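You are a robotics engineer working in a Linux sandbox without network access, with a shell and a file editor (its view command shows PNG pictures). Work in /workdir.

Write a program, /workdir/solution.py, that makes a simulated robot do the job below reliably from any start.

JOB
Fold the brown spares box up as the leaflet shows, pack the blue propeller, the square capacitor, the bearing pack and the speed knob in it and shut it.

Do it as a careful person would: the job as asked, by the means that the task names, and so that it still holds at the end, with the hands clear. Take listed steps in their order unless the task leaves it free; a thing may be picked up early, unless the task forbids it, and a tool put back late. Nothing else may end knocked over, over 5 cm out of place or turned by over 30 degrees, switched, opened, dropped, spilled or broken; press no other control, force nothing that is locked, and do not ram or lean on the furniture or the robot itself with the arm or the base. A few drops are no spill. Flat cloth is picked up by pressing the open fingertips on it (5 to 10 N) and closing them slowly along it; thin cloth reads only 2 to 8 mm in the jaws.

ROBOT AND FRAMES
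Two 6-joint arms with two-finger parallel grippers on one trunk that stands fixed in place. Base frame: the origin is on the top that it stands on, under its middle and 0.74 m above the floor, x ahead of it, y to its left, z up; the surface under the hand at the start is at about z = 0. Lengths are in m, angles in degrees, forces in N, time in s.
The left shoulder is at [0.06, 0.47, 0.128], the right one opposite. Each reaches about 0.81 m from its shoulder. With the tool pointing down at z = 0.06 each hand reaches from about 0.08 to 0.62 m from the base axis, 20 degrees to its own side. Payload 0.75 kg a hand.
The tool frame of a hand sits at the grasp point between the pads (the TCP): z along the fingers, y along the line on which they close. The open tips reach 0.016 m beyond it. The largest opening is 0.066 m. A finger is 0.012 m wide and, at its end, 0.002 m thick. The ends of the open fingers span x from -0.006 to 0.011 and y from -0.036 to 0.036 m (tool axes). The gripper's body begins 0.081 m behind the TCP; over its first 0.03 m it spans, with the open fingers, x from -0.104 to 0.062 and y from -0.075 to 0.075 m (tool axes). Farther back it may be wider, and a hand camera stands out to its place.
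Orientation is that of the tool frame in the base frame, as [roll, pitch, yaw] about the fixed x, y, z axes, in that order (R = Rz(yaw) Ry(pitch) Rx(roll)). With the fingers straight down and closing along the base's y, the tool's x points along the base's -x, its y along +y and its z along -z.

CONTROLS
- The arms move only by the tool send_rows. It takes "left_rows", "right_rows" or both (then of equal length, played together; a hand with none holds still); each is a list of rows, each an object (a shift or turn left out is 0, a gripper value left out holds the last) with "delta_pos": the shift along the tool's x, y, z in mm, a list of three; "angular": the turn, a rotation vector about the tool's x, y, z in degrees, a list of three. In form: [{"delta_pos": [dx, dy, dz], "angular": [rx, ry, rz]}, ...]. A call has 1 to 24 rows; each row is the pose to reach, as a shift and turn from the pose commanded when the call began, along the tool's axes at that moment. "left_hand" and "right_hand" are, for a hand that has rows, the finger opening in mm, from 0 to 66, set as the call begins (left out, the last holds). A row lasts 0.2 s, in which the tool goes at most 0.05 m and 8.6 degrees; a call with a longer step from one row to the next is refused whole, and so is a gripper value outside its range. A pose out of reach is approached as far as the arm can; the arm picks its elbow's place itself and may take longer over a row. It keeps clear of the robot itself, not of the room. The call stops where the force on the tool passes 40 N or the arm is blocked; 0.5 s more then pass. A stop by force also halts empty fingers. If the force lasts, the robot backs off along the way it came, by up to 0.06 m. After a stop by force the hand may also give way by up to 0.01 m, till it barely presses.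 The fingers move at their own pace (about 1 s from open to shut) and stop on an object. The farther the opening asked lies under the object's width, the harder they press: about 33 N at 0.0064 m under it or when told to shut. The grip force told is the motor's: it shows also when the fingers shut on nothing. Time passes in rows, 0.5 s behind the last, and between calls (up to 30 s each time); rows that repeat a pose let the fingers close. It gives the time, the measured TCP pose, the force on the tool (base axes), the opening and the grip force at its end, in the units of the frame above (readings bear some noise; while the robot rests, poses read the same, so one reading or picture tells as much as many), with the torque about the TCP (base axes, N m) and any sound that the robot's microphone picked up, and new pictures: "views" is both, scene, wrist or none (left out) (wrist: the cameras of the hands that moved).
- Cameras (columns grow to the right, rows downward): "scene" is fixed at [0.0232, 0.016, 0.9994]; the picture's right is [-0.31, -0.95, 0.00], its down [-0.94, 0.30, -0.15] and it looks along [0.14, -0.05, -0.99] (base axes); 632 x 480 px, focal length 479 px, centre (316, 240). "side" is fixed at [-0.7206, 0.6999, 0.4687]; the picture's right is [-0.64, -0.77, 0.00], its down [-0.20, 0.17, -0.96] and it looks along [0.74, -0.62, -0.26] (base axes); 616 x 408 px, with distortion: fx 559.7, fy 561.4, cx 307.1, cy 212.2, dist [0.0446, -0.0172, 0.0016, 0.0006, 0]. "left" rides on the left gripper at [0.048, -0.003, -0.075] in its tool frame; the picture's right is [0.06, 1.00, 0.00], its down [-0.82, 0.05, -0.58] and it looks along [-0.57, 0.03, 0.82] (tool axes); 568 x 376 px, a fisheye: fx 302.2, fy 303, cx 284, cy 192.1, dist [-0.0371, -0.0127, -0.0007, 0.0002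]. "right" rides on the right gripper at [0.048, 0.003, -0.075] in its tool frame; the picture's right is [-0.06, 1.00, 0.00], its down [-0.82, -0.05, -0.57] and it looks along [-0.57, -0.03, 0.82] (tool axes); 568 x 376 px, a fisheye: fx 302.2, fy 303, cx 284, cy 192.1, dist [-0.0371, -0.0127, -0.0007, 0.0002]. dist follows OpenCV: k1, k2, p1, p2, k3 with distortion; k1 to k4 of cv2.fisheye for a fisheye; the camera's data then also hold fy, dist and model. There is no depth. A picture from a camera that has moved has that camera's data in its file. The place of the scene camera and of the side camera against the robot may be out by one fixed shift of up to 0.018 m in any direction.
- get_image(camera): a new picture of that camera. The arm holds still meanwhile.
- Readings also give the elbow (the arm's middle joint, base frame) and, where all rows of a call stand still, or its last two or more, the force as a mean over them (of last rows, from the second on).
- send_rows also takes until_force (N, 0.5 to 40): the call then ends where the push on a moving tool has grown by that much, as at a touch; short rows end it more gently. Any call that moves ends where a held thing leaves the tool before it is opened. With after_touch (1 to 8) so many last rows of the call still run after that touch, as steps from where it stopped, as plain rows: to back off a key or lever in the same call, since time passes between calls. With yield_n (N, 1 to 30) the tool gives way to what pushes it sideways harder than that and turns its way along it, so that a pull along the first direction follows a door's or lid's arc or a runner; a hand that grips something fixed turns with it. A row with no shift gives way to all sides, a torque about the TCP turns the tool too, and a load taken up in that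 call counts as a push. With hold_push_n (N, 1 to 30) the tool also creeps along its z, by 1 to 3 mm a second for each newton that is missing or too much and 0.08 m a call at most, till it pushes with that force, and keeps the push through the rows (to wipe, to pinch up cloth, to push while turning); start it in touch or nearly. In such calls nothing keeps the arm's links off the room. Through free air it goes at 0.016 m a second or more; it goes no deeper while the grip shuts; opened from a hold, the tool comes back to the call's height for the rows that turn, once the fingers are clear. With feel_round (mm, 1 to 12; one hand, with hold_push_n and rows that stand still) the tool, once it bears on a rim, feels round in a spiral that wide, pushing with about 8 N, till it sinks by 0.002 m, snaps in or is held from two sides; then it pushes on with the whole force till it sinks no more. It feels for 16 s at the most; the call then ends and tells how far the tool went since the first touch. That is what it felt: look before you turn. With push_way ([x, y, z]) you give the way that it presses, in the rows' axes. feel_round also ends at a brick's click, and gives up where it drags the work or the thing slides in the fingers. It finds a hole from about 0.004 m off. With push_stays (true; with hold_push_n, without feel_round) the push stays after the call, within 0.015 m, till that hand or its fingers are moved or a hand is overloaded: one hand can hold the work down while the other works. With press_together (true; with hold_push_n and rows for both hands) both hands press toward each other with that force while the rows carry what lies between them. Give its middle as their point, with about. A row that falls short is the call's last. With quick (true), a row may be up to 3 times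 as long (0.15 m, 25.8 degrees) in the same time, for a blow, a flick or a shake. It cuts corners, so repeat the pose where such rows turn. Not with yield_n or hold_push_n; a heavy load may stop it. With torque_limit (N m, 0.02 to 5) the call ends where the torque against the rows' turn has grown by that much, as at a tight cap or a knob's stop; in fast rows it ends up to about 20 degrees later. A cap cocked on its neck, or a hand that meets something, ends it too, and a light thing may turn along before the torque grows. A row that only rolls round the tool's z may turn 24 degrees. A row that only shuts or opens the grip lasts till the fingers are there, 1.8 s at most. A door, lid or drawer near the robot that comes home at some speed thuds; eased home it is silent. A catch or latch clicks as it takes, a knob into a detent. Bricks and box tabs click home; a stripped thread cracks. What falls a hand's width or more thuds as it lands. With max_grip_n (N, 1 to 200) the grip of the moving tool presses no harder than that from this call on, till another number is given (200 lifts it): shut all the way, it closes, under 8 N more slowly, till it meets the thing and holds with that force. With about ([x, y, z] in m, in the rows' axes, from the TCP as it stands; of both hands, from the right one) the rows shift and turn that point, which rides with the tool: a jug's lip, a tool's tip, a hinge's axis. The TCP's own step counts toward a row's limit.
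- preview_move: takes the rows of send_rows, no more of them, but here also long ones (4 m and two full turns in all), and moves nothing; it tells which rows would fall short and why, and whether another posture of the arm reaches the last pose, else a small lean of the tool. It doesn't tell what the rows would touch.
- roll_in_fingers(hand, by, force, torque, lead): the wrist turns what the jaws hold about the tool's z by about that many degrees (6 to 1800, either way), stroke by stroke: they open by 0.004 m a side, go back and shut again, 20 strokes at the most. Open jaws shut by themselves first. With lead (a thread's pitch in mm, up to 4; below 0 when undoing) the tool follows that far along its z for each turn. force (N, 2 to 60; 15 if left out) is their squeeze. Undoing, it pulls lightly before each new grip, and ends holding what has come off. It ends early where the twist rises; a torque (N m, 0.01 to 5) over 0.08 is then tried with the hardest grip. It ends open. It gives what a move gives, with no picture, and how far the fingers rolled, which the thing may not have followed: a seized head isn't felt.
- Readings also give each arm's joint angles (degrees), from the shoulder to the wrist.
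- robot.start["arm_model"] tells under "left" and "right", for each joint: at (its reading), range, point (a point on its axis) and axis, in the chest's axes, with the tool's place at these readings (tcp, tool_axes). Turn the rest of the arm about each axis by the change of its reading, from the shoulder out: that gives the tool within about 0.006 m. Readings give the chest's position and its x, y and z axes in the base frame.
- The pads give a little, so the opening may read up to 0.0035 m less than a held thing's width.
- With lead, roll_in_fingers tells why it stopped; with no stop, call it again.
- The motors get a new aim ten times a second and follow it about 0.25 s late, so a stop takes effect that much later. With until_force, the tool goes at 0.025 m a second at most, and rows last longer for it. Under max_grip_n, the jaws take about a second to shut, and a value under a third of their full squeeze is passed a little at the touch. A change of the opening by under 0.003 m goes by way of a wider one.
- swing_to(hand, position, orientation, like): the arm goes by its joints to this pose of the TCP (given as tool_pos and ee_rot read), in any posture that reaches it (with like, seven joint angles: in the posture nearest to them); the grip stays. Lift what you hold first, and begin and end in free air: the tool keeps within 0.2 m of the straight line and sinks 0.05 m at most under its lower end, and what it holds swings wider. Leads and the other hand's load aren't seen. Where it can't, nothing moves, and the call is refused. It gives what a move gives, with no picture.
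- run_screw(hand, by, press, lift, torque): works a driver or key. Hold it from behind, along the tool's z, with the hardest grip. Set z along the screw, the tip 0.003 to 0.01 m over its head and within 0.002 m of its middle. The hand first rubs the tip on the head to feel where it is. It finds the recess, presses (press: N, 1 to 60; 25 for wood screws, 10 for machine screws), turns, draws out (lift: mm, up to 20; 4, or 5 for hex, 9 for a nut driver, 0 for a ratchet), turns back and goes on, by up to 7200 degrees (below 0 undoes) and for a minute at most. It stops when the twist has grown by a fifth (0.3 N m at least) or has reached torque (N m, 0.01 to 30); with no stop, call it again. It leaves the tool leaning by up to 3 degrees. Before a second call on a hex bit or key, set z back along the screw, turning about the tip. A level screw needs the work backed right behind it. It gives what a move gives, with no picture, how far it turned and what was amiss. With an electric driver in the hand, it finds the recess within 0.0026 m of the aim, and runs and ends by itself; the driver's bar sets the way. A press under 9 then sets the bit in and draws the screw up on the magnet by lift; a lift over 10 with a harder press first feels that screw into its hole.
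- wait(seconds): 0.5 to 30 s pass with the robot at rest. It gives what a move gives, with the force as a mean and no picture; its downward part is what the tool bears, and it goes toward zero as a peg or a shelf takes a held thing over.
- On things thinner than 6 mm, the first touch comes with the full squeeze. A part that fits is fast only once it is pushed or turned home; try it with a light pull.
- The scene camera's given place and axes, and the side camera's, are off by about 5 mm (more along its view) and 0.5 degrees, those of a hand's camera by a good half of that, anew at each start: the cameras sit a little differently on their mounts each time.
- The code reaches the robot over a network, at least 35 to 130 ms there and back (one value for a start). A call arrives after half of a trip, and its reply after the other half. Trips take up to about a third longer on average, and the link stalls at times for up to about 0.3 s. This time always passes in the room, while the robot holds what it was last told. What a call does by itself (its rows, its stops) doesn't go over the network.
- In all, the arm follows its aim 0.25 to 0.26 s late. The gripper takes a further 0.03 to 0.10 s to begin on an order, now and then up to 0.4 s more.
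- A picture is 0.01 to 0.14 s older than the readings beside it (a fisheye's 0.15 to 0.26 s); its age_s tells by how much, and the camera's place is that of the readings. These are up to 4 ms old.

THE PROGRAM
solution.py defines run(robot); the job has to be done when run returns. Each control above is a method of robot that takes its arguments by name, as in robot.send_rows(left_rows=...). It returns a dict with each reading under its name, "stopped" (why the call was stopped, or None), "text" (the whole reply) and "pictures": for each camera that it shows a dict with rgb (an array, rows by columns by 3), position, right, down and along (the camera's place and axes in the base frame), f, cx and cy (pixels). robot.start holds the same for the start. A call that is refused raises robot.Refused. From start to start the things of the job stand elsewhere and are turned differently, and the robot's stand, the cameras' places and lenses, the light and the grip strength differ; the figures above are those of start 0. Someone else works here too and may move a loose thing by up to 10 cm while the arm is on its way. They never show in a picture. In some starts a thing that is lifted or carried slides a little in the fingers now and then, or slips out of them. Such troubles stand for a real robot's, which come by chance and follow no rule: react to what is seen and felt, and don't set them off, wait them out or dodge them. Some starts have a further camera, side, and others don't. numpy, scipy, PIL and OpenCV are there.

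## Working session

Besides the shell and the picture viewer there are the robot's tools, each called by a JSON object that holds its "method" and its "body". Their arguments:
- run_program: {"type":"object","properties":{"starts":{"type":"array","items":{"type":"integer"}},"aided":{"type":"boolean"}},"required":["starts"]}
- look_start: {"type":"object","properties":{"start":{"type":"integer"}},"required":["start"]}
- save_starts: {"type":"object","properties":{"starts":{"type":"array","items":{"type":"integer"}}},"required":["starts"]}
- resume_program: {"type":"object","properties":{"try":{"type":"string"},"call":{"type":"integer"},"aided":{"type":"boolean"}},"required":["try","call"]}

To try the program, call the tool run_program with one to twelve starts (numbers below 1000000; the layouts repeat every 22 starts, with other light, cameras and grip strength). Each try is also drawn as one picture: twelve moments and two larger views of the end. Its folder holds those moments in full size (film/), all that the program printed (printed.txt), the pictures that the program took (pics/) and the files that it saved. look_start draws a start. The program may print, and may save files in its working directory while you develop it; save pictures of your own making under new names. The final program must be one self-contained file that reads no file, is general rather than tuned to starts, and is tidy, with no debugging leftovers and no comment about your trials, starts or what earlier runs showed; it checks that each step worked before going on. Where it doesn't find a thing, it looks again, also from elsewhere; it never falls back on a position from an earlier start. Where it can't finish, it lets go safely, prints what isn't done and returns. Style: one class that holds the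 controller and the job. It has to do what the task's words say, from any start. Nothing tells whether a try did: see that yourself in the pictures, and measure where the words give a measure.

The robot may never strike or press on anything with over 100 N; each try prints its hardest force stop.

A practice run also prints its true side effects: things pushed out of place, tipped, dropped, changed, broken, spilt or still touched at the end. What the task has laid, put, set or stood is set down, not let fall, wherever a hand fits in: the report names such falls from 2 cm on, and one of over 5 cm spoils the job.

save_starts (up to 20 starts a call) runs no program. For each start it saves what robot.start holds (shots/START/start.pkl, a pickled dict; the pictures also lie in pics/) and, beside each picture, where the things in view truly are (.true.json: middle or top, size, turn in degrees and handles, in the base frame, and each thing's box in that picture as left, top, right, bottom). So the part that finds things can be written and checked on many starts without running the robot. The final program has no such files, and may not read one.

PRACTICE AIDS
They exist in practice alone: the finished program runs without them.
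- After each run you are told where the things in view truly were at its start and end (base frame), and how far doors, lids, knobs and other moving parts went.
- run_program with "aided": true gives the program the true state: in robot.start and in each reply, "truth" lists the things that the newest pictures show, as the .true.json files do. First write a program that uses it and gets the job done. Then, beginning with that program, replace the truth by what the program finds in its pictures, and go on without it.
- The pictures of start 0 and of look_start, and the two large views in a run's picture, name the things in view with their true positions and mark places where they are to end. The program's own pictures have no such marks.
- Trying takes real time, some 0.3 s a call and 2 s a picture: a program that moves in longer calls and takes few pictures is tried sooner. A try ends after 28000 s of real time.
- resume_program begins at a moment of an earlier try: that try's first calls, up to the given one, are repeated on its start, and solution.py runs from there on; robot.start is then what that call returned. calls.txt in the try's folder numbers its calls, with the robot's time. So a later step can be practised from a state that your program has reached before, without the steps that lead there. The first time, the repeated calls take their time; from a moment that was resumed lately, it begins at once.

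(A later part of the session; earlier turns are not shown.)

```bash
cd /workdir && diff dev/main_v7.py dev/main.py; cp dev/main.py dev/main_v8.py; cp dev/main.py solution.py; awk 'length>125{print FILENAME": "FNR" "length}' solution.py; python3 -m pyflakes solution.py 2>&1 | head
```

```text
175a176
> SPARE_HEIGHT = 18
467a469,479
>     def from_foot(self, point):
>         """The level way from the front arm's foot to a point."""
>         return (point - self.arm[self.front]["point"][0]) * [1, 1, 0]
> 
>     def leave_shoulder(self):
>         """Takes the front hand out from beside its own shoulder, so that it has room to turn."""
>         m = self.goal(self.front)
>         out = self.from_foot(at(m, TIP))
>         if np.linalg.norm(out) < 160:
>             self.move({self.front: pose(200 * unit(out) - out) @ m})
> 
774a787
>                         self.leave_shoulder()
831a845,862
>     def draw_out(self, name):
>         """Presses on the outer end of a spare that lies too near the arm's foot for a grasp, and slides it away."""
>         h, spare = self.front, lying(*self.spares[name]) @ pose(SPARE_HEIGHT * Z)
>         end = max(along_outline(SPARES[name]["outline"])[0], key=lambda p: np.linalg.norm(self.from_foot(at(spare, p))))
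>         out = unit(self.from_foot(at(spare, end)))
>         above, margin, away = pose(30 * (out + Z)), pose(-3 * out), pose(45 * out)
>         touches = [hinge(point, np.cross(Z, out), 45) @ hand(point, np.degrees(np.arctan2(out[0], -out[1])))
>                    for point in at(spare, np.outer(np.linspace(0, 0.85, 12), end))]
>         self.move({}, grip={h: 0}, hold=5)
>         m = next((m for m in touches if self.can_travel(h, above @ m, margin @ m, away @ m)), None)
>         if m is None:
>             raise Trouble(f"the {name} lies too near the arm's foot")
>         self.travel(h, pose(60 * Z) @ above @ m)
>         self.move({h: [above @ m, m]}, speed=40, hold=1)
>         self.move({}, push={h: -4 * Z})
>         self.move({h: away @ m}, speed=25, hold=1)
>         self.rise(h, 110)
> 
877c908,911
<             raise Trouble(f"the {name} is out of reach")
---
>             if np.linalg.norm(self.from_foot(self.spares[name])) > 200:
>                 raise Trouble(f"the {name} is out of reach")
>             self.draw_out(name)
>             return False
solution.py: 557 126
solution.py: 800 128
solution.py: 1317 126
python3.13: No module named pyflakes
```

{"method": "run_program", "body": {"starts": [176,177,178,179,180,181,182,183,184,185,188,189]}}

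```text
start 176: the program ran to its end; ended at 4133 s after 3497 calls; force stops 0; side effects: none; picture: runs/120_start176/film.png
truly, at the start (base frame, m): brown spares box middle [0.204, -0.107, 0.002], turned 149.0 degrees; blue propeller middle [0.322, 0.23, 0.01], turned -120.0 degrees; brown spares box inside top [0.203, -0.108, 0.003], turned 149.0 degrees; square capacitor middle [0.122, 0.152, 0.009], turned -96.0 degrees; bearing pack middle [0.186, 0.192, 0.009], turned 98.0 degrees; speed knob middle [0.267, 0.121, 0.009], turned -122.0 degrees; brown spares box wall top middle [0.271, 0.005, 0.002], turned to -0.0 degrees (shut 90.0, open 0.0); brown spares box inner wall middle [0.285, 0.028, 0.002], turned to 0.0 degrees (shut 90.0, open 0.0); brown spares box front wall middle [0.257, -0.018, 0.002], turned to -0.0 degrees (shut 90.0, open 0.0); brown spares box left front ear middle [0.352, -0.073, 0.002], turned to -0.0 degrees (shut 90.0, open 0.0); brown spares box right front ear middle [0.163, 0.04, 0.002], turned to -0.0 degrees (shut 90.0, open 0.0); brown spares box left side middle [0.299, -0.164, 0.002], turned to 0.0 degrees (shut 90.0, open 0.0); brown spares box right side middle [0.109, -0.05, 0.002], turned to 0.0 degrees (shut 90.0, open 0.0); leaflet middle [0.497, -0.153, 0.133], turned -86.0 degrees; brown spares box back wall middle [0.151, -0.195, 0.002], turned to -0.0 degrees (shut 90.0, open 0.0); brown spares box left back ear middle [0.246, -0.252, 0.002], turned to 0.0 degrees (shut 90.0, open 0.0)
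truly, at the end (base frame, m): brown spares box middle [0.189, 0.031, 0.002], turned 179.0 degrees; blue propeller middle [0.16, 0.026, 0.013], turned -3.0 degrees; brown spares box inside top [0.189, 0.03, 0.003], turned 179.0 degrees; square capacitor middle [0.246, 0.056, 0.022], turned 92.0 degrees; bearing pack middle [0.209, 0.307, 0.009], turned 98.0 degrees; speed knob middle [0.284, 0.272, 0.009], turned -98.0 degrees; brown spares box lid flap middle [0.184, -0.211, 0.117], turned to 79.4 degrees (shut 90.0, open 0.0); brown spares box left lid wing middle [0.267, -0.149, 0.079], turned to 91.3 degrees (shut 90.0, open 0.0); brown spares box lid middle [0.185, -0.154, 0.062], turned to 0.9 degrees (shut 90.0, open 0.0); brown spares box right lid wing middle [0.104, -0.146, 0.079], turned to 91.4 degrees (shut 90.0, open 0.0)
truly, parts that move: brown spares box wall top turns from 90 (shut) to 0 (open) degrees: -0 at the start, -0.2 to 99 on the way, 86 at the end; brown spares box inner wall turns from 90 (shut) to 0 (open) degrees: 0 at the start, 0 to 109.3 on the way, 93.2 at the end; brown spares box front wall turns from 90 (shut) to 0 (open) degrees: -0 at the start, -0.1 to 90.7 on the way, 89.4 at the end; brown spares box left front ear turns from 90 (shut) to 0 (open) degrees: -0 at the start, -11.8 to 158.4 on the way, 89.6 at the end; brown spares box right front ear turns from 90 (shut) to 0 (open) degrees: -0 at the start, -12.7 to 158.8 on the way, 89.6 at the end; brown spares box left side turns from 90 (shut) to 0 (open) degrees: 0 at the start, 0 to 140.2 on the way, 89.3 at the end; brown spares box right side turns from 90 (shut) to 0 (open) degrees: 0 at the start, 0 to 140.6 on the way, 89.4 at the end; brown spares box back wall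 turns from 90 (shut) to 0 (open) degrees: -0 at the start, -0.4 to 90.7 on the way, 29 at the end
Trying again, because the bearing pack is not between the fingers.
Trying again, because the square capacitor is not in sight.
Trying again, because the square capacitor cannot be seen well enough.
Trying again, because the square capacitor is not in sight.
Trying again, because the square capacitor is not in sight.
Trying again, because the square capacitor cannot be seen well enough.
Trying again, because the square capacitor is not in sight.
Trying again, because the square capacitor is not in sight.
Trying again, because the square capacitor is not in sight.
Stopped, because the square capacitor is not in the box. Not done: pack the spares; shut the lid; take the hands away.

start 177: the program ran to its end; ended at 1462 s after 972 calls; force stops 0; side effects: none; picture: runs/120_start177/film.png
truly, at the start (base frame, m): brown spares box middle [0.144, -0.188, 0.002], turned 152.0 degrees; blue propeller middle [0.243, 0.142, 0.01], turned -120.0 degrees; brown spares box inside top [0.143, -0.189, 0.003], turned 152.0 degrees; square capacitor middle [0.121, 0.18, 0.009], turned 133.0 degrees; bearing pack middle [0.348, 0.28, 0.009], turned -13.0 degrees; speed knob middle [0.238, 0.242, 0.009], turned 93.0 degrees; leaflet middle [0.502, -0.131, 0.133], turned -76.0 degrees; brown spares box left front ear middle [0.291, -0.146, 0.002], turned to -0.0 degrees (shut 90.0, open 0.0); brown spares box inner wall middle [0.218, -0.048, 0.002], turned to 0.0 degrees (shut 90.0, open 0.0); brown spares box wall top middle [0.205, -0.072, 0.002], turned to -0.0 degrees (shut 90.0, open 0.0); brown spares box front wall middle [0.192, -0.096,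 0.002], turned to -0.0 degrees (shut 90.0, open 0.0); marker pen middle [0.53, 0.35, 0.009], turned -78.0 degrees; brown spares box left side middle [0.242, -0.239, 0.002], turned to 0.0 degrees (shut 90.0, open 0.0); desk calendar middle [0.61, 0.21, 0.065], turned -98.0 degrees; brown spares box right front ear middle [0.095, -0.043, 0.002], turned to -0.0 degrees (shut 90.0, open 0.0); brown spares box right side middle [0.046, -0.136, 0.002], turned to 0.0 degrees (shut 90.0, open 0.0)
truly, at the end (base frame, m): brown spares box middle [0.188, 0.027, 0.002], turned 178.0 degrees; blue propeller middle [0.16, 0.025, 0.013], turned -4.0 degrees; brown spares box inside top [0.188, 0.025, 0.003], turned 178.0 degrees; square capacitor middle [0.244, 0.05, 0.012], turned 177.0 degrees; bearing pack middle [0.236, 0.001, 0.012], turned 177.0 degrees; speed knob middle [0.19, 0.073, 0.012], turned 93.0 degrees; marker pen middle [0.53, 0.35, 0.009], turned -78.0 degrees; brown spares box wall top middle [0.19, 0.103, 0.05], turned to 90.6 degrees (shut 90.0, open 0.0); brown spares box left front ear middle [0.247, 0.101, 0.026], turned to 89.6 degrees (shut 90.0, open 0.0); brown spares box front wall middle [0.19, 0.106, 0.026], turned to 89.4 degrees (shut 90.0, open 0.0); brown spares box inner wall middle [0.19, 0.099, 0.026], turned to 88.5 degrees (shut 90.0, open 0.0); leaflet middle [0.502, -0.131, 0.133], turned -76.0 degrees; brown spares box lid flap middle [0.19, 0.094, 0.024], turned to 84.8 degrees (shut 90.0, open 0.0); brown spares box right front ear middle [0.133, 0.104, 0.026], turned to 89.6 degrees (shut 90.0, open 0.0); brown spares box left back ear middle [0.245, -0.051, 0.026], turned to 89.4 degrees (shut 90.0, open 0.0); desk calendar middle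 [0.61, 0.21, 0.065], turned -98.0 degrees
truly, parts that move: brown spares box left front ear turns from 90 (shut) to 0 (open) degrees: -0 at the start, -10.9 to 158.9 on the way, 89.6 at the end; brown spares box inner wall turns from 90 (shut) to 0 (open) degrees: 0 at the start, 0 to 110.9 on the way, 88.5 at the end; brown spares box wall top turns from 90 (shut) to 0 (open) degrees: -0 at the start, -0.3 to 98.9 on the way, 90.6 at the end; brown spares box front wall turns from 90 (shut) to 0 (open) degrees: -0 at the start, -0.1 to 90.6 on the way, 89.4 at the end; brown spares box left side turns from 90 (shut) to 0 (open) degrees: 0 at the start, 0 to 139.8 on the way, 89.7 at the end; brown spares box right front ear turns from 90 (shut) to 0 (open) degrees: -0 at the start, -11.3 to 159 on the way, 89.6 at the end; brown spares box right side turns from 90 (shut) to 0 (open) degrees: 0 at the start, 0 to 140 on the way, 89.7 at the end; brown spares box left back ear turns from 90 (shut) to 0 (open) degrees: 0 at the start, -10.9 to 158.4 on the way, 89.4 at the end

start 178: the program ran to its end; ended at 1472 s after 981 calls; force stops 0; side effects: none; picture: runs/120_start178/film.png
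truly, at the start (base frame, m): brown spares box middle [0.233, -0.007, 0.002], turned -15.0 degrees; blue propeller middle [0.119, -0.202, 0.011], turned 91.0 degrees; brown spares box inside top [0.233, -0.006, 0.003], turned -15.0 degrees; square capacitor middle [0.235, -0.353, 0.009], turned -11.0 degrees; bearing pack middle [0.166, -0.294, 0.009], turned 126.0 degrees; speed knob middle [0.279, -0.294, 0.009], turned 113.0 degrees; brown spares box right side middle [0.34, -0.035, 0.002], turned to 0.0 degrees (shut 90.0, open 0.0); brown spares box front wall middle [0.206, -0.107, 0.002], turned to -0.0 degrees (shut 90.0, open 0.0); brown spares box back wall middle [0.259, 0.093, 0.002], turned to -0.0 degrees (shut 90.0, open 0.0); brown spares box right front ear middle [0.313, -0.137, 0.002], turned to -0.0 degrees (shut 90.0, open 0.0); brown spares box right back ear middle [0.365, 0.064, 0.002], turned to 0.0 degrees (shut 90.0, open 0.0); brown spares box wall top middle [0.2, -0.134, 0.002], turned to -0.0 degrees (shut 90.0, open 0.0); brown spares box left side middle [0.125, 0.021, 0.002], turned to 0.0 degrees (shut 90.0, open 0.0); brown spares box inner wall middle [0.193, -0.16, 0.002], turned to -0.0 degrees (shut 90.0, open 0.0); brown spares box left front ear middle [0.099, -0.081, 0.002], turned to -0.0 degrees (shut 90.0, open 0.0); brown spares box left back ear middle [0.152, 0.12, 0.002], turned to 0.0 degrees (shut 90.0, open 0.0)
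truly, at the end (base frame, m): brown spares box middle [0.182, -0.032, 0.002], turned 3.0 degrees; blue propeller middle [0.156, -0.03, 0.013], turned -3.0 degrees; brown spares box inside top [0.182, -0.03, 0.003], turned 3.0 degrees; square capacitor middle [0.237, -0.052, 0.012], turned -178.0 degrees; bearing pack middle [0.231, -0.004, 0.012], turned 3.0 degrees; speed knob middle [0.186, -0.076, 0.012], turned 113.0 degrees; brown spares box wall top middle [0.185, -0.108, 0.05], turned to 90.7 degrees (shut 90.0, open 0.0); brown spares box right front ear middle [0.243, -0.105, 0.026], turned to 89.6 degrees (shut 90.0, open 0.0); brown spares box front wall middle [0.185, -0.111, 0.026], turned to 89.4 degrees (shut 90.0, open 0.0); brown spares box inner wall middle [0.185, -0.104, 0.026], turned to 88.5 degrees (shut 90.0, open 0.0); brown spares box lid flap middle [0.185, -0.099, 0.023], turned to 84.8 degrees (shut 90.0, open 0.0); brown spares box left front ear middle [0.128, -0.11, 0.026], turned to 89.6 degrees (shut 90.0, open 0.0); brown spares box right back ear middle [0.238, 0.046, 0.026], turned to 90.3 degrees (shut 90.0, open 0.0); brown spares box back wall middle [0.178, 0.048, 0.026], turned to 87.7 degrees (shut 90.0, open 0.0)
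truly, parts that move: brown spares box right side turns from 90 (shut) to 0 (open) degrees: 0 at the start, 0 to 138.9 on the way, 89.7 at the end; brown spares box front wall turns from 90 (shut) to 0 (open) degrees: -0 at the start, -0.1 to 90.6 on the way, 89.4 at the end; brown spares box back wall turns from 90 (shut) to 0 (open) degrees: -0 at the start, -0.6 to 90.6 on the way, 87.7 at the end; brown spares box right front ear turns from 90 (shut) to 0 (open) degrees: -0 at the start, -9 to 159.2 on the way, 89.6 at the end; brown spares box right back ear turns from 90 (shut) to 0 (open) degrees: 0 at the start, -9 to 155.8 on the way, 90.3 at the end; brown spares box wall top turns from 90 (shut) to 0 (open) degrees: -0 at the start, -0.3 to 98.4 on the way, 90.7 at the end; brown spares box left side turns from 90 (shut) to 0 (open) degrees: 0 at the start, 0 to 141.7 on the way, 89.7 at the end; brown spares box inner wall turns from 90 (shut) to 0 (open) degrees: -0 at the start, -0 to 110.2 on the way, 88.5 at the end
Trying again, because the bearing pack is not between the fingers.
Trying again, because the ear has slipped out.

start 179: the program ran to its end; ended at 1577 s after 1003 calls; force stops 0; side effects: none; picture: runs/120_start179/film.png
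truly, at the start (base frame, m): brown spares box middle [0.156, 0.167, 0.002], turned 20.0 degrees; blue propeller middle [0.192, -0.207, 0.01], turned 17.0 degrees; brown spares box inside top [0.155, 0.168, 0.003], turned 20.0 degrees; square capacitor middle [0.078, -0.034, 0.009], turned -108.0 degrees; bearing pack middle [0.017, -0.24, 0.009], turned -179.0 degrees; speed knob middle [0.15, -0.309, 0.009], turned -156.0 degrees; brown spares box right front ear middle [0.295, 0.105, 0.002], turned to -0.0 degrees (shut 90.0, open 0.0); brown spares box inner wall middle [0.209, 0.018, 0.002], turned to 0.0 degrees (shut 90.0, open 0.0); brown spares box wall top middle [0.2, 0.044, 0.002], turned to -0.0 degrees (shut 90.0, open 0.0); brown spares box front wall middle [0.191, 0.069, 0.002], turned to -0.0 degrees (shut 90.0, open 0.0); brown spares box right side middle [0.26, 0.204, 0.002], turned to 0.0 degrees (shut 90.0, open 0.0); brown spares box left front ear middle [0.087, 0.03, 0.002], turned to -0.0 degrees (shut 90.0, open 0.0); brown spares box right back ear middle [0.225, 0.301, 0.002], turned to 0.0 degrees (shut 90.0, open 0.0); brown spares box left side middle [0.052, 0.129, 0.002], turned to 0.0 degrees (shut 90.0, open 0.0); brown spares box back wall middle [0.121, 0.264, 0.002], turned to -0.0 degrees (shut 90.0, open 0.0); brown spares box left back ear middle [0.017, 0.226, 0.002], turned to 0.0 degrees (shut 90.0, open 0.0)
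truly, at the end (base frame, m): brown spares box middle [0.184, -0.033, 0.002], turned 0.0 degrees; blue propeller middle [0.156, -0.031, 0.013], turned -7.0 degrees; brown spares box inside top [0.184, -0.031, 0.003], turned 0.0 degrees; square capacitor middle [0.239, -0.054, 0.012], turned 180.0 degrees; bearing pack middle [0.236, -0.006, 0.012], turned 179.0 degrees; speed knob middle [0.187, -0.078, 0.012], turned -155.0 degrees; brown spares box wall top middle [0.184, -0.109, 0.05], turned to 90.9 degrees (shut 90.0, open 0.0); brown spares box right front ear middle [0.242, -0.108, 0.026], turned to 89.6 degrees (shut 90.0, open 0.0); brown spares box front wall middle [0.184, -0.112, 0.026], turned to 89.4 degrees (shut 90.0, open 0.0); brown spares box inner wall middle [0.184, -0.105, 0.026], turned to 88.2 degrees (shut 90.0, open 0.0); brown spares box lid flap middle [0.184, -0.1, 0.023], turned to 84.7 degrees (shut 90.0, open 0.0); brown spares box left front ear middle [0.127, -0.109, 0.026], turned to 89.6 degrees (shut 90.0, open 0.0); brown spares box right back ear middle [0.243, 0.043, 0.026], turned to 89.4 degrees (shut 90.0, open 0.0); brown spares box back wall middle [0.183, 0.047, 0.026], turned to 87.5 degrees (shut 90.0, open 0.0)
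truly, parts that move: brown spares box right front ear turns from 90 (shut) to 0 (open) degrees: -0 at the start, -9.6 to 160.1 on the way, 89.6 at the end; brown spares box inner wall turns from 90 (shut) to 0 (open) degrees: 0 at the start, 0 to 111.1 on the way, 88.2 at the end; brown spares box wall top turns from 90 (shut) to 0 (open) degrees: -0 at the start, -0.2 to 98.4 on the way, 90.9 at the end; brown spares box front wall turns from 90 (shut) to 0 (open) degrees: -0 at the start, -0.1 to 90.6 on the way, 89.4 at the end; brown spares box right side turns from 90 (shut) to 0 (open) degrees: 0 at the start, 0 to 139.2 on the way, 89.7 at the end; brown spares box left front ear turns from 90 (shut) to 0 (open) degrees: -0 at the start, -13.8 to 158.7 on the way, 89.6 at the end; brown spares box right back ear turns from 90 (shut) to 0 (open) degrees: 0 at the start, -9.6 to 159.3 on the way, 89.4 at the end; brown spares box left side turns from 90 (shut) to 0 (open) degrees: 0 at the start, 0 to 141.1 on the way, 89.7 at the end

start 180: the program ran to its end; ended at 1655 s after 1103 calls; force stops 0; side effects: none; picture: runs/120_start180/film.png
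truly, at the start (base frame, m): brown spares box middle [0.256, 0.128, 0.002], turned 38.0 degrees; blue propeller middle [0.111, -0.234, 0.01], turned 8.0 degrees; brown spares box inside top [0.255, 0.129, 0.003], turned 38.0 degrees; square capacitor middle [0.247, -0.099, 0.009], turned -112.0 degrees; bearing pack middle [0.084, -0.088, 0.009], turned 168.0 degrees; speed knob middle [0.332, -0.132, 0.009], turned -15.0 degrees; brown spares box right side middle [0.343, 0.197, 0.002], turned to 0.0 degrees (shut 90.0, open 0.0); brown spares box right front ear middle [0.408, 0.114, 0.002], turned to -0.0 degrees (shut 90.0, open 0.0); brown spares box front wall middle [0.32, 0.047, 0.002], turned to -0.0 degrees (shut 90.0, open 0.0); brown spares box wall top middle [0.337, 0.025, 0.002], turned to -0.0 degrees (shut 90.0, open 0.0); brown spares box inner wall middle [0.354, 0.004, 0.002], turned to 0.0 degrees (shut 90.0, open 0.0); brown spares box right back ear middle [0.279, 0.277, 0.002], turned to 0.0 degrees (shut 90.0, open 0.0); brown spares box back wall middle [0.192, 0.209, 0.002], turned to -0.0 degrees (shut 90.0, open 0.0); brown spares box left side middle [0.169, 0.059, 0.002], turned to 0.0 degrees (shut 90.0, open 0.0); brown spares box left front ear middle [0.235, -0.023, 0.002], turned to -0.0 degrees (shut 90.0, open 0.0); brown spares box left back ear middle [0.106, 0.14, 0.002], turned to 0.0 degrees (shut 90.0, open 0.0)
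truly, at the end (base frame, m): brown spares box middle [0.185, -0.031, 0.002], turned 2.0 degrees; blue propeller middle [0.156, -0.027, 0.013], turned -5.0 degrees; brown spares box inside top [0.185, -0.03, 0.003], turned 2.0 degrees; square capacitor middle [0.239, -0.052, 0.012], turned -179.0 degrees; bearing pack middle [0.233, -0.003, 0.012], turned 2.0 degrees; speed knob middle [0.186, -0.073, 0.012], turned -13.0 degrees; brown spares box wall top middle [0.188, -0.107, 0.05], turned to 90.6 degrees (shut 90.0, open 0.0); brown spares box right front ear middle [0.245, -0.105, 0.026], turned to 89.6 degrees (shut 90.0, open 0.0); brown spares box front wall middle [0.188, -0.111, 0.026], turned to 89.4 degrees (shut 90.0, open 0.0); brown spares box inner wall middle [0.187, -0.103, 0.026], turned to 88.5 degrees (shut 90.0, open 0.0); brown spares box lid flap middle [0.187, -0.099, 0.024], turned to 85.0 degrees (shut 90.0, open 0.0); brown spares box left front ear middle [0.13, -0.109, 0.026], turned to 89.6 degrees (shut 90.0, open 0.0); brown spares box right back ear middle [0.242, 0.046, 0.026], turned to 91.3 degrees (shut 90.0, open 0.0); brown spares box back wall middle [0.182, 0.049, 0.026], turned to 87.7 degrees (shut 90.0, open 0.0)
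truly, parts that move: brown spares box right side turns from 90 (shut) to 0 (open) degrees: 0 at the start, 0 to 138.5 on the way, 89.7 at the end; brown spares box right front ear turns from 90 (shut) to 0 (open) degrees: -0 at the start, -8.1 to 158.7 on the way, 89.6 at the end; brown spares box front wall turns from 90 (shut) to 0 (open) degrees: -0 at the start, -0.1 to 90.7 on the way, 89.4 at the end; brown spares box wall top turns from 90 (shut) to 0 (open) degrees: -0 at the start, -0.2 to 98.8 on the way, 90.6 at the end; brown spares box inner wall turns from 90 (shut) to 0 (open) degrees: 0 at the start, 0 to 109.9 on the way, 88.5 at the end; brown spares box right back ear turns from 90 (shut) to 0 (open) degrees: 0 at the start, -8.1 to 155.9 on the way, 91.3 at the end; brown spares box back wall turns from 90 (shut) to 0 (open) degrees: -0 at the start, -0.5 to 90.7 on the way, 87.7 at the end; brown spares box left side turns from 90 (shut) to 0 (open) degrees: 0 at the start, 0 to 140 on the way, 89.8 at the end
Trying again, because the ear has slipped out.
Trying again, because the ear has slipped out.
Trying again, because the ear is not between the fingers.

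start 181: the program ran to its end; ended at 1540 s after 984 calls; force stops 0; side effects: none; picture: runs/120_start181/film.png
truly, at the start (base frame, m): brown spares box middle [0.185, -0.074, 0.002], turned -148.0 degrees; blue propeller middle [0.326, 0.124, 0.01], turned 69.0 degrees; brown spares box inside top [0.186, -0.076, 0.003], turned -148.0 degrees; square capacitor middle [0.152, 0.194, 0.009], turned -120.0 degrees; bearing pack middle [0.28, 0.234, 0.009], turned 135.0 degrees; speed knob middle [0.289, 0.325, 0.009], turned 11.0 degrees; brown spares box left side middle [0.279, -0.016, 0.002], turned to 0.0 degrees (shut 90.0, open 0.0); brown spares box left front ear middle [0.224, 0.073, 0.002], turned to -0.0 degrees (shut 90.0, open 0.0); brown spares box left back ear middle [0.333, -0.104, 0.002], turned to 0.0 degrees (shut 90.0, open 0.0); brown spares box front wall middle [0.131, 0.014, 0.002], turned to -0.0 degrees (shut 90.0, open 0.0); brown spares box wall top middle [0.117, 0.037, 0.002], turned to -0.0 degrees (shut 90.0, open 0.0); brown spares box back wall middle [0.239, -0.162, 0.002], turned to -0.0 degrees (shut 90.0, open 0.0); marker pen middle [0.53, 0.4, 0.009], turned -78.0 degrees; brown spares box inner wall middle [0.103, 0.06, 0.002], turned to 0.0 degrees (shut 90.0, open 0.0); desk calendar middle [0.61, 0.26, 0.065], turned -98.0 degrees; brown spares box left lid wing middle [0.378, -0.196, 0.002], turned to 0.0 degrees (shut 90.0, open 0.0)
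truly, at the end (base frame, m): brown spares box middle [0.186, 0.032, 0.002], turned 178.0 degrees; blue propeller middle [0.149, 0.029, 0.013], turned -124.0 degrees; brown spares box inside top [0.186, 0.03, 0.003], turned 178.0 degrees; square capacitor middle [0.243, 0.054, 0.012], turned -2.0 degrees; bearing pack middle [0.236, 0.005, 0.012], turned 178.0 degrees; speed knob middle [0.188, 0.075, 0.012], turned 10.0 degrees; marker pen middle [0.53, 0.4, 0.009], turned -78.0 degrees; brown spares box wall top middle [0.188, 0.108, 0.05], turned to 90.3 degrees (shut 90.0, open 0.0); brown spares box left front ear middle [0.245, 0.106, 0.026], turned to 89.6 degrees (shut 90.0, open 0.0); brown spares box front wall middle [0.188, 0.111, 0.026], turned to 89.4 degrees (shut 90.0, open 0.0); brown spares box inner wall middle [0.188, 0.104, 0.026], turned to 88.9 degrees (shut 90.0, open 0.0); brown spares box lid flap middle [0.187, 0.1, 0.024], turned to 85.0 degrees (shut 90.0, open 0.0); leaflet middle [0.528, -0.148, 0.133], turned -90.0 degrees; desk calendar middle [0.61, 0.26, 0.065], turned -98.0 degrees; brown spares box left back ear middle [0.243, -0.045, 0.026], turned to 90.4 degrees (shut 90.0, open 0.0); brown spares box back wall middle [0.184, -0.048, 0.026], turned to 87.6 degrees (shut 90.0, open 0.0)
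truly, parts that move: brown spares box left side turns from 90 (shut) to 0 (open) degrees: 0 at the start, 0 to 139.7 on the way, 89.7 at the end; brown spares box left front ear turns from 90 (shut) to 0 (open) degrees: -0 at the start, -10.7 to 158.6 on the way, 89.6 at the end; brown spares box left back ear turns from 90 (shut) to 0 (open) degrees: 0 at the start, -10.7 to 157.7 on the way, 90.4 at the end; brown spares box front wall turns from 90 (shut) to 0 (open) degrees: -0 at the start, -0.1 to 90.3 on the way, 89.4 at the end; brown spares box wall top turns from 90 (shut) to 0 (open) degrees: -0 at the start, -0.3 to 98.5 on the way, 90.3 at the end; brown spares box back wall turns from 90 (shut) to 0 (open) degrees: -0 at the start, -0.7 to 90.7 on the way, 87.6 at the end; brown spares box inner wall turns from 90 (shut) to 0 (open) degrees: 0 at the start, 0 to 110.5 on the way, 88.9 at the end; brown spares box left lid wing turns from 90 (shut) to 0 (open) degrees: 0 at the start, -1 to 152.4 on the way, 90.4 at the end
Trying again, because the ear has slipped out.

start 182: the program ran to its end; ended at 1488 s after 996 calls; force stops 0; side effects: none; picture: runs/120_start182/film.png
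truly, at the start (base frame, m): brown spares box middle [0.12, -0.143, 0.002], turned 178.0 degrees; blue propeller middle [0.268, 0.164, 0.01], turned 17.0 degrees; brown spares box inside top [0.12, -0.144, 0.003], turned 178.0 degrees; square capacitor middle [0.14, 0.197, 0.009], turned 102.0 degrees; bearing pack middle [0.087, 0.248, 0.009], turned 87.0 degrees; speed knob middle [0.025, 0.279, 0.009], turned -96.0 degrees; brown spares box left lid wing middle [0.212, -0.351, 0.002], turned to 0.0 degrees (shut 90.0, open 0.0); leaflet middle [0.428, -0.161, 0.133], turned -104.0 degrees; brown spares box left back ear middle [0.226, -0.25, 0.002], turned to 0.0 degrees (shut 90.0, open 0.0); brown spares box lid flap middle [0.108, -0.437, 0.002], turned to 0.0 degrees (shut 90.0, open 0.0); marker pen middle [0.48, 0.4, 0.009], turned -78.0 degrees; brown spares box lid middle [0.112, -0.344, 0.002], turned to 0.0 degrees (shut 90.0, open 0.0); desk calendar middle [0.56, 0.26, 0.065], turned -98.0 degrees; brown spares box back wall middle [0.116, -0.246, 0.002], turned to -0.0 degrees (shut 90.0, open 0.0); brown spares box left side middle [0.231, -0.147, 0.002], turned to 0.0 degrees (shut 90.0, open 0.0)
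truly, at the end (base frame, m): brown spares box middle [0.181, 0.032, 0.002], turned 178.0 degrees; blue propeller middle [0.149, 0.035, 0.013], turned 113.0 degrees; brown spares box inside top [0.181, 0.031, 0.003], turned 178.0 degrees; square capacitor middle [0.238, 0.055, 0.012], turned 180.0 degrees; bearing pack middle [0.231, 0.006, 0.012], turned 178.0 degrees; speed knob middle [0.185, 0.078, 0.012], turned -100.0 degrees; marker pen middle [0.48, 0.4, 0.009], turned -78.0 degrees; leaflet middle [0.428, -0.161, 0.133], turned -104.0 degrees; brown spares box wall top middle [0.184, 0.108, 0.05], turned to 90.2 degrees (shut 90.0, open 0.0); desk calendar middle [0.56, 0.26, 0.065], turned -98.0 degrees; brown spares box left front ear middle [0.241, 0.106, 0.026], turned to 89.6 degrees (shut 90.0, open 0.0); brown spares box front wall middle [0.184, 0.112, 0.026], turned to 89.4 degrees (shut 90.0, open 0.0); brown spares box inner wall middle [0.184, 0.104, 0.026], turned to 88.9 degrees (shut 90.0, open 0.0); brown spares box lid flap middle [0.183, 0.1, 0.023], turned to 84.8 degrees (shut 90.0, open 0.0); brown spares box right front ear middle [0.126, 0.11, 0.026], turned to 89.6 degrees (shut 90.0, open 0.0); brown spares box left back ear middle [0.238, -0.045, 0.026], turned to 90.8 degrees (shut 90.0, open 0.0)
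truly, parts that move: brown spares box left lid wing turns from 90 (shut) to 0 (open) degrees: 0 at the start, -0.4 to 154.1 on the way, 91.3 at the end; brown spares box left back ear turns from 90 (shut) to 0 (open) degrees: 0 at the start, -9.7 to 158.5 on the way, 90.8 at the end; brown spares box lid flap turns from 90 (shut) to 0 (open) degrees: 0 at the start, -17.2 to 132.3 on the way, 84.8 at the end; brown spares box lid turns from 90 (shut) to 0 (open) degrees: 0 at the start, -1.3 to 94.9 on the way, 94.9 at the end; brown spares box back wall turns from 90 (shut) to 0 (open) degrees: -0 at the start, -0.4 to 90.7 on the way, 87.7 at the end; brown spares box left side turns from 90 (shut) to 0 (open) degrees: 0 at the start, 0 to 139.2 on the way, 89.7 at the end; brown spares box right lid wing turns from 90 (shut) to 0 (open) degrees: 0 at the start, 0 to 152.3 on the way, 90.3 at the end; brown spares box inner wall turns from 90 (shut) to 0 (open) degrees: 0 at the start, 0 to 108.5 on the way, 88.9 at the end
Trying again, because the ear has slipped out.

start 183: the program ran to its end; ended at 1528 s after 981 calls; force stops 0; side effects: none; picture: runs/120_start183/film.png
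truly, at the start (base frame, m): brown spares box middle [0.056, -0.184, 0.002], turned -174.0 degrees; blue propeller middle [0.238, 0.221, 0.01], turned -103.0 degrees; brown spares box inside top [0.056, -0.185, 0.003], turned -174.0 degrees; square capacitor middle [0.035, 0.174, 0.009], turned -134.0 degrees; bearing pack middle [0.184, 0.355, 0.009], turned -24.0 degrees; speed knob middle [0.127, 0.255, 0.009], turned 18.0 degrees; marker pen middle [0.48, 0.35, 0.009], turned -78.0 degrees; brown spares box left lid wing middle [0.176, -0.377, 0.002], turned to 0.0 degrees (shut 90.0, open 0.0); brown spares box left back ear middle [0.176, -0.275, 0.002], turned to 0.0 degrees (shut 90.0, open 0.0); desk calendar middle [0.56, 0.21, 0.065], turned -98.0 degrees; leaflet middle [0.442, -0.115, 0.133], turned -97.0 degrees; brown spares box lid middle [0.076, -0.384, 0.002], turned to 0.0 degrees (shut 90.0, open 0.0); brown spares box left side middle [0.166, -0.173, 0.002], turned to 0.0 degrees (shut 90.0, open 0.0); brown spares box back wall middle [0.066, -0.286, 0.002], turned to -0.0 degrees (shut 90.0, open 0.0)
truly, at the end (base frame, m): brown spares box middle [0.187, 0.032, 0.002], turned 178.0 degrees; blue propeller middle [0.158, 0.029, 0.013], turned -3.0 degrees; brown spares box inside top [0.187, 0.03, 0.003], turned 178.0 degrees; square capacitor middle [0.242, 0.055, 0.012], turned -2.0 degrees; bearing pack middle [0.237, 0.004, 0.012], turned -2.0 degrees; speed knob middle [0.191, 0.076, 0.012], turned 15.0 degrees; marker pen middle [0.48, 0.35, 0.009], turned -78.0 degrees; brown spares box wall top middle [0.189, 0.108, 0.05], turned to 90.9 degrees (shut 90.0, open 0.0); leaflet middle [0.442, -0.115, 0.133], turned -97.0 degrees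; brown spares box left front ear middle [0.246, 0.106, 0.026], turned to 89.6 degrees (shut 90.0, open 0.0); brown spares box front wall middle [0.189, 0.111, 0.026], turned to 89.4 degrees (shut 90.0, open 0.0); brown spares box inner wall middle [0.189, 0.104, 0.026], turned to 88.3 degrees (shut 90.0, open 0.0); brown spares box lid flap middle [0.189, 0.099, 0.024], turned to 84.8 degrees (shut 90.0, open 0.0); desk calendar middle [0.56, 0.21, 0.065], turned -98.0 degrees; brown spares box right front ear middle [0.132, 0.109, 0.026], turned to 89.6 degrees (shut 90.0, open 0.0); brown spares box left back ear middle [0.244, -0.046, 0.026], turned to 89.4 degrees (shut 90.0, open 0.0)
truly, parts that move: brown spares box left lid wing turns from 90 (shut) to 0 (open) degrees: 0 at the start, -0.5 to 153.7 on the way, 91 at the end; brown spares box left back ear turns from 90 (shut) to 0 (open) degrees: 0 at the start, -9.1 to 159.1 on the way, 89.4 at the end; brown spares box lid turns from 90 (shut) to 0 (open) degrees: 0 at the start, -0.4 to 94.9 on the way, 94.9 at the end; brown spares box left side turns from 90 (shut) to 0 (open) degrees: 0 at the start, 0 to 138.9 on the way, 89.7 at the end; brown spares box back wall turns from 90 (shut) to 0 (open) degrees: -0 at the start, -0.2 to 90.7 on the way, 87.5 at the end; brown spares box right lid wing turns from 90 (shut) to 0 (open) degrees: 0 at the start, 0 to 153.3 on the way, 90.8 at the end; brown spares box right back ear turns from 90 (shut) to 0 (open) degrees: 0 at the start, -12.8 to 159.5 on the way, 89.4 at the end; brown spares box inner wall turns from 90 (shut) to 0 (open) degrees: 0 at the start, 0 to 109.4 on the way, 88.3 at the end

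start 184: the program ran to its end; ended at 1473 s after 945 calls; force stops 0; side effects: none; picture: runs/120_start184/film.png
truly, at the start (base frame, m): brown spares box middle [0.18, -0.118, 0.002], turned -169.0 degrees; blue propeller middle [0.303, 0.148, 0.01], turned 37.0 degrees; brown spares box inside top [0.18, -0.12, 0.003], turned -169.0 degrees; square capacitor middle [0.093, 0.178, 0.009], turned -97.0 degrees; bearing pack middle [0.056, 0.101, 0.009], turned 147.0 degrees; speed knob middle [0.261, 0.256, 0.009], turned 126.0 degrees; leaflet middle [0.468, -0.167, 0.133], turned -90.0 degrees; brown spares box left side middle [0.288, -0.096, 0.002], turned to 0.0 degrees (shut 90.0, open 0.0); brown spares box left front ear middle [0.268, 0.006, 0.002], turned to -0.0 degrees (shut 90.0, open 0.0); brown spares box left back ear middle [0.308, -0.197, 0.002], turned to 0.0 degrees (shut 90.0, open 0.0); desk calendar middle [0.56, 0.21, 0.065], turned -98.0 degrees; brown spares box front wall middle [0.159, -0.017, 0.002], turned to -0.0 degrees (shut 90.0, open 0.0); brown spares box back wall middle [0.2, -0.219, 0.002], turned to -0.0 degrees (shut 90.0, open 0.0); brown spares box wall top middle [0.154, 0.01, 0.002], turned to -0.0 degrees (shut 90.0, open 0.0); marker pen middle [0.48, 0.35, 0.009], turned -78.0 degrees; brown spares box inner wall middle [0.149, 0.036, 0.002], turned to 0.0 degrees (shut 90.0, open 0.0)
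truly, at the end (base frame, m): brown spares box middle [0.184, 0.023, 0.002], turned 179.0 degrees; blue propeller middle [0.152, 0.027, 0.013], turned 112.0 degrees; brown spares box inside top [0.184, 0.021, 0.003], turned 179.0 degrees; square capacitor middle [0.239, 0.046, 0.012], turned -2.0 degrees; bearing pack middle [0.235, -0.004, 0.012], turned 178.0 degrees; speed knob middle [0.186, 0.066, 0.012], turned 125.0 degrees; marker pen middle [0.48, 0.35, 0.009], turned -78.0 degrees; leaflet middle [0.468, -0.167, 0.133], turned -90.0 degrees; brown spares box wall top middle [0.185, 0.099, 0.049], turned to 91.4 degrees (shut 90.0, open 0.0); brown spares box left front ear middle [0.242, 0.098, 0.026], turned to 89.6 degrees (shut 90.0, open 0.0); brown spares box front wall middle [0.185, 0.102, 0.026], turned to 89.4 degrees (shut 90.0, open 0.0); brown spares box inner wall middle [0.185, 0.095, 0.026], turned to 87.7 degrees (shut 90.0, open 0.0); brown spares box lid flap middle [0.185, 0.091, 0.025], turned to 85.4 degrees (shut 90.0, open 0.0); desk calendar middle [0.56, 0.21, 0.065], turned -98.0 degrees; brown spares box left back ear middle [0.242, -0.053, 0.026], turned to 91.2 degrees (shut 90.0, open 0.0); brown spares box back wall middle [0.182, -0.057, 0.026], turned to 87.7 degrees (shut 90.0, open 0.0)
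truly, parts that move: brown spares box left side turns from 90 (shut) to 0 (open) degrees: 0 at the start, 0 to 139.9 on the way, 89.7 at the end; brown spares box left front ear turns from 90 (shut) to 0 (open) degrees: -0 at the start, -11.2 to 159.2 on the way, 89.6 at the end; brown spares box left back ear turns from 90 (shut) to 0 (open) degrees: 0 at the start, -11.1 to 156.2 on the way, 91.2 at the end; brown spares box front wall turns from 90 (shut) to 0 (open) degrees: -0 at the start, -0.1 to 90.7 on the way, 89.4 at the end; brown spares box back wall turns from 90 (shut) to 0 (open) degrees: -0 at the start, -0.3 to 90.7 on the way, 87.7 at the end; brown spares box wall top turns from 90 (shut) to 0 (open) degrees: -0 at the start, -0.1 to 98.6 on the way, 91.4 at the end; brown spares box inner wall turns from 90 (shut) to 0 (open) degrees: 0 at the start, 0 to 110 on the way, 87.7 at the end; brown spares box left lid wing turns from 90 (shut) to 0 (open) degrees: 0 at the start, -1.2 to 153.1 on the way, 90.7 at the end

start 185: the program ran to its end; ended at 1557 s after 1009 calls; force stops 0; side effects: none; picture: runs/120_start185/film.png
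truly, at the start (base frame, m): brown spares box middle [0.142, -0.135, 0.002], turned 179.0 degrees; blue propeller middle [0.116, 0.246, 0.01], turned 3.0 degrees; brown spares box inside top [0.142, -0.137, 0.003], turned 179.0 degrees; square capacitor middle [0.107, 0.122, 0.009], turned -106.0 degrees; bearing pack middle [0.224, 0.154, 0.009], turned 52.0 degrees; speed knob middle [0.244, 0.09, 0.009], turned 10.0 degrees; leaflet middle [0.503, -0.143, 0.133], turned -77.0 degrees; brown spares box left side middle [0.253, -0.137, 0.002], turned to 0.0 degrees (shut 90.0, open 0.0); brown spares box left front ear middle [0.255, -0.032, 0.002], turned to -0.0 degrees (shut 90.0, open 0.0); brown spares box left back ear middle [0.251, -0.24, 0.002], turned to 0.0 degrees (shut 90.0, open 0.0); desk calendar middle [0.61, 0.26, 0.065], turned -98.0 degrees; brown spares box front wall middle [0.144, -0.032, 0.002], turned to -0.0 degrees (shut 90.0, open 0.0); brown spares box wall top middle [0.145, -0.005, 0.002], turned to -0.0 degrees (shut 90.0, open 0.0); marker pen middle [0.53, 0.4, 0.009], turned -78.0 degrees; brown spares box inner wall middle [0.145, 0.022, 0.002], turned to 0.0 degrees (shut 90.0, open 0.0); brown spares box back wall middle [0.14, -0.238, 0.002], turned to -0.0 degrees (shut 90.0, open 0.0)
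truly, at the end (base frame, m): brown spares box middle [0.184, 0.03, 0.002], turned 177.0 degrees; blue propeller middle [0.151, 0.035, 0.013], turned 110.0 degrees; brown spares box inside top [0.183, 0.029, 0.003], turned 177.0 degrees; square capacitor middle [0.239, 0.051, 0.012], turned -4.0 degrees; bearing pack middle [0.233, 0.002, 0.012], turned 175.0 degrees; speed knob middle [0.188, 0.075, 0.012], turned 11.0 degrees; marker pen middle [0.53, 0.4, 0.009], turned -78.0 degrees; brown spares box wall top middle [0.188, 0.106, 0.05], turned to 90.8 degrees (shut 90.0, open 0.0); brown spares box left front ear middle [0.245, 0.103, 0.026], turned to 89.6 degrees (shut 90.0, open 0.0); brown spares box front wall middle [0.188, 0.11, 0.026], turned to 89.4 degrees (shut 90.0, open 0.0); brown spares box inner wall middle [0.187, 0.102, 0.026], turned to 88.4 degrees (shut 90.0, open 0.0); leaflet middle [0.503, -0.143, 0.133], turned -77.0 degrees; brown spares box lid flap middle [0.187, 0.098, 0.023], turned to 85.3 degrees (shut 90.0, open 0.0); desk calendar middle [0.61, 0.26, 0.065], turned -98.0 degrees; brown spares box left back ear middle [0.239, -0.047, 0.026], turned to 93.4 degrees (shut 90.0, open 0.0); brown spares box back wall middle [0.179, -0.05, 0.026], turned to 88.0 degrees (shut 90.0, open 0.0)
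truly, parts that move: brown spares box left side turns from 90 (shut) to 0 (open) degrees: 0 at the start, 0 to 139 on the way, 89.8 at the end; brown spares box left front ear turns from 90 (shut) to 0 (open) degrees: -0 at the start, -9.2 to 158.6 on the way, 89.6 at the end; brown spares box left back ear turns from 90 (shut) to 0 (open) degrees: 0 at the start, -9.2 to 157.5 on the way, 93.4 at the end; brown spares box front wall turns from 90 (shut) to 0 (open) degrees: -0 at the start, -0.1 to 90.5 on the way, 89.4 at the end; brown spares box wall top turns from 90 (shut) to 0 (open) degrees: -0 at the start, -0.2 to 98.2 on the way, 90.8 at the end; brown spares box inner wall turns from 90 (shut) to 0 (open) degrees: 0 at the start, 0 to 107.1 on the way, 88.4 at the end; brown spares box back wall turns from 90 (shut) to 0 (open) degrees: -0 at the start, -0.6 to 90.7 on the way, 88 at the end; brown spares box left lid wing turns from 90 (shut) to 0 (open) degrees: 0 at the start, -1.1 to 152.3 on the way, 90.3 at the end
Trying again, because the ear has slipped out.

start 188: the program ran to its end; ended at 1440 s after 915 calls; force stops 0; side effects: none; picture: runs/120_start188/film.png
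truly, at the start (base frame, m): brown spares box middle [0.237, 0.033, 0.002], turned -20.0 degrees; blue propeller middle [0.298, -0.312, 0.01], turned -142.0 degrees; brown spares box inside top [0.237, 0.034, 0.003], turned -20.0 degrees; square capacitor middle [0.099, -0.192, 0.009], turned -141.0 degrees; bearing pack middle [0.175, -0.362, 0.009], turned -109.0 degrees; speed knob middle [0.016, -0.231, 0.009], turned 165.0 degrees; brown spares box right side middle [0.341, -0.005, 0.002], turned to 0.0 degrees (shut 90.0, open 0.0); brown spares box right front ear middle [0.305, -0.104, 0.002], turned to -0.0 degrees (shut 90.0, open 0.0); brown spares box front wall middle [0.202, -0.065, 0.002], turned to -0.0 degrees (shut 90.0, open 0.0); brown spares box wall top middle [0.192, -0.09, 0.002], turned to -0.0 degrees (shut 90.0, open 0.0); brown spares box right back ear middle [0.375, 0.092, 0.002], turned to 0.0 degrees (shut 90.0, open 0.0); brown spares box back wall middle [0.272, 0.13, 0.002], turned to -0.0 degrees (shut 90.0, open 0.0); brown spares box inner wall middle [0.183, -0.116, 0.002], turned to 0.0 degrees (shut 90.0, open 0.0); brown spares box left side middle [0.133, 0.07, 0.002], turned to 0.0 degrees (shut 90.0, open 0.0); brown spares box left front ear middle [0.097, -0.029, 0.002], turned to -0.0 degrees (shut 90.0, open 0.0); brown spares box left back ear middle [0.168, 0.167, 0.002], turned to 0.0 degrees (shut 90.0, open 0.0)
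truly, at the end (base frame, m): brown spares box middle [0.184, -0.036, 0.002], turned 2.0 degrees; blue propeller middle [0.151, -0.028, 0.013], turned 115.0 degrees; brown spares box inside top [0.184, -0.034, 0.003], turned 2.0 degrees; square capacitor middle [0.236, -0.058, 0.012], turned -178.0 degrees; bearing pack middle [0.233, -0.009, 0.012], turned -178.0 degrees; speed knob middle [0.187, -0.08, 0.012], turned 167.0 degrees; brown spares box wall top middle [0.186, -0.112, 0.05], turned to 90.6 degrees (shut 90.0, open 0.0); brown spares box right front ear middle [0.244, -0.11, 0.026], turned to 89.6 degrees (shut 90.0, open 0.0); brown spares box front wall middle [0.187, -0.115, 0.026], turned to 89.4 degrees (shut 90.0, open 0.0); brown spares box inner wall middle [0.186, -0.108, 0.026], turned to 88.5 degrees (shut 90.0, open 0.0); brown spares box lid flap middle [0.186, -0.103, 0.024], turned to 85.1 degrees (shut 90.0, open 0.0); brown spares box left front ear middle [0.129, -0.114, 0.026], turned to 89.6 degrees (shut 90.0, open 0.0); brown spares box right back ear middle [0.241, 0.041, 0.026], turned to 91.5 degrees (shut 90.0, open 0.0); brown spares box back wall middle [0.181, 0.044, 0.026], turned to 87.7 degrees (shut 90.0, open 0.0)
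truly, parts that move: brown spares box right side turns from 90 (shut) to 0 (open) degrees: 0 at the start, 0 to 139.5 on the way, 89.7 at the end; brown spares box right front ear turns from 90 (shut) to 0 (open) degrees: -0 at the start, -10.3 to 158.9 on the way, 89.6 at the end; brown spares box front wall turns from 90 (shut) to 0 (open) degrees: -0 at the start, -0.1 to 90.7 on the way, 89.4 at the end; brown spares box wall top turns from 90 (shut) to 0 (open) degrees: -0 at the start, -0.2 to 98.9 on the way, 90.6 at the end; brown spares box right back ear turns from 90 (shut) to 0 (open) degrees: 0 at the start, -10.3 to 156.1 on the way, 91.5 at the end; brown spares box back wall turns from 90 (shut) to 0 (open) degrees: -0 at the start, -0.3 to 90.7 on the way, 87.7 at the end; brown spares box inner wall turns from 90 (shut) to 0 (open) degrees: 0 at the start, 0 to 110.4 on the way, 88.5 at the end; brown spares box left side turns from 90 (shut) to 0 (open) degrees: 0 at the start, 0 to 140.9 on the way, 89.7 at the end

start 189: the program ran to its end; ended at 1530 s after 1015 calls; force stops 0; side effects: none; picture: runs/120_start189/film.png
truly, at the start (base frame, m): brown spares box middle [0.219, 0.039, 0.002], turned 157.0 degrees; blue propeller middle [0.309, 0.235, 0.01], turned 41.0 degrees; brown spares box inside top [0.218, 0.037, 0.003], turned 157.0 degrees; square capacitor middle [0.184, 0.387, 0.009], turned 117.0 degrees; bearing pack middle [0.12, 0.253, 0.009], turned -4.0 degrees; speed knob middle [0.002, 0.269, 0.009], turned 91.0 degrees; marker pen middle [0.53, 0.45, 0.009], turned -78.0 degrees; brown spares box inner wall middle [0.28, 0.184, 0.002], turned to -0.0 degrees (shut 90.0, open 0.0);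 brown spares box left lid wing middle [0.232, -0.188, 0.002], turned to 0.0 degrees (shut 90.0, open 0.0); brown spares box wall top middle [0.27, 0.159, 0.002], turned to -0.0 degrees (shut 90.0, open 0.0); desk calendar middle [0.61, 0.31, 0.065], turned -98.0 degrees; brown spares box right front ear middle [0.158, 0.179, 0.002], turned to -0.0 degrees (shut 90.0, open 0.0); brown spares box front wall middle [0.259, 0.134, 0.002], turned to -0.0 degrees (shut 90.0, open 0.0); brown spares box lid flap middle [0.104, -0.232, 0.002], turned to 0.0 degrees (shut 90.0, open 0.0); leaflet middle [0.518, -0.069, 0.133], turned -86.0 degrees; brown spares box left back ear middle [0.281, -0.099, 0.002], turned to 0.0 degrees (shut 90.0, open 0.0)
truly, at the end (base frame, m): brown spares box middle [0.184, 0.032, 0.002], turned 178.0 degrees; blue propeller middle [0.152, 0.033, 0.013], turned 113.0 degrees; brown spares box inside top [0.184, 0.031, 0.003], turned 178.0 degrees; square capacitor middle [0.238, 0.054, 0.012], turned 178.0 degrees; bearing pack middle [0.234, 0.005, 0.012], turned -3.0 degrees; speed knob middle [0.188, 0.077, 0.012], turned 89.0 degrees; marker pen middle [0.53, 0.45, 0.009], turned -78.0 degrees; brown spares box wall top middle [0.187, 0.108, 0.05], turned to 90.7 degrees (shut 90.0, open 0.0); brown spares box left front ear middle [0.244, 0.106, 0.026], turned to 89.6 degrees (shut 90.0, open 0.0); brown spares box front wall middle [0.187, 0.112, 0.026], turned to 89.4 degrees (shut 90.0, open 0.0); brown spares box inner wall middle [0.187, 0.104, 0.026], turned to 88.4 degrees (shut 90.0, open 0.0); brown spares box lid flap middle [0.187, 0.1, 0.024], turned to 85.3 degrees (shut 90.0, open 0.0); brown spares box right front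 ear middle [0.13, 0.11, 0.026], turned to 89.6 degrees (shut 90.0, open 0.0); desk calendar middle [0.61, 0.31, 0.065], turned -98.0 degrees; brown spares box left back ear middle [0.241, -0.044, 0.026], turned to 92.6 degrees (shut 90.0, open 0.0); brown spares box back wall middle [0.181, -0.048, 0.026], turned to 87.9 degrees (shut 90.0, open 0.0)
truly, parts that move: brown spares box inner wall turns from 90 (shut) to 0 (open) degrees: -0 at the start, -0 to 109.9 on the way, 88.4 at the end; brown spares box left lid wing turns from 90 (shut) to 0 (open) degrees: 0 at the start, -0.5 to 154 on the way, 91.2 at the end; brown spares box wall top turns from 90 (shut) to 0 (open) degrees: -0 at the start, -0.3 to 98.3 on the way, 90.7 at the end; brown spares box right front ear turns from 90 (shut) to 0 (open) degrees: -0 at the start, -11.7 to 158.9 on the way, 89.6 at the end; brown spares box front wall turns from 90 (shut) to 0 (open) degrees: -0 at the start, -0.1 to 90.6 on the way, 89.4 at the end; brown spares box lid flap turns from 90 (shut) to 0 (open) degrees: 0 at the start, -17.2 to 128.2 on the way, 85.3 at the end; brown spares box left back ear turns from 90 (shut) to 0 (open) degrees: 0 at the start, -8.6 to 155.9 on the way, 92.6 at the end; brown spares box left front ear turns from 90 (shut) to 0 (open) degrees: -0 at the start, -8.6 to 158.7 on the way, 89.6 at the end
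Trying again, because the ear has slipped out.
```

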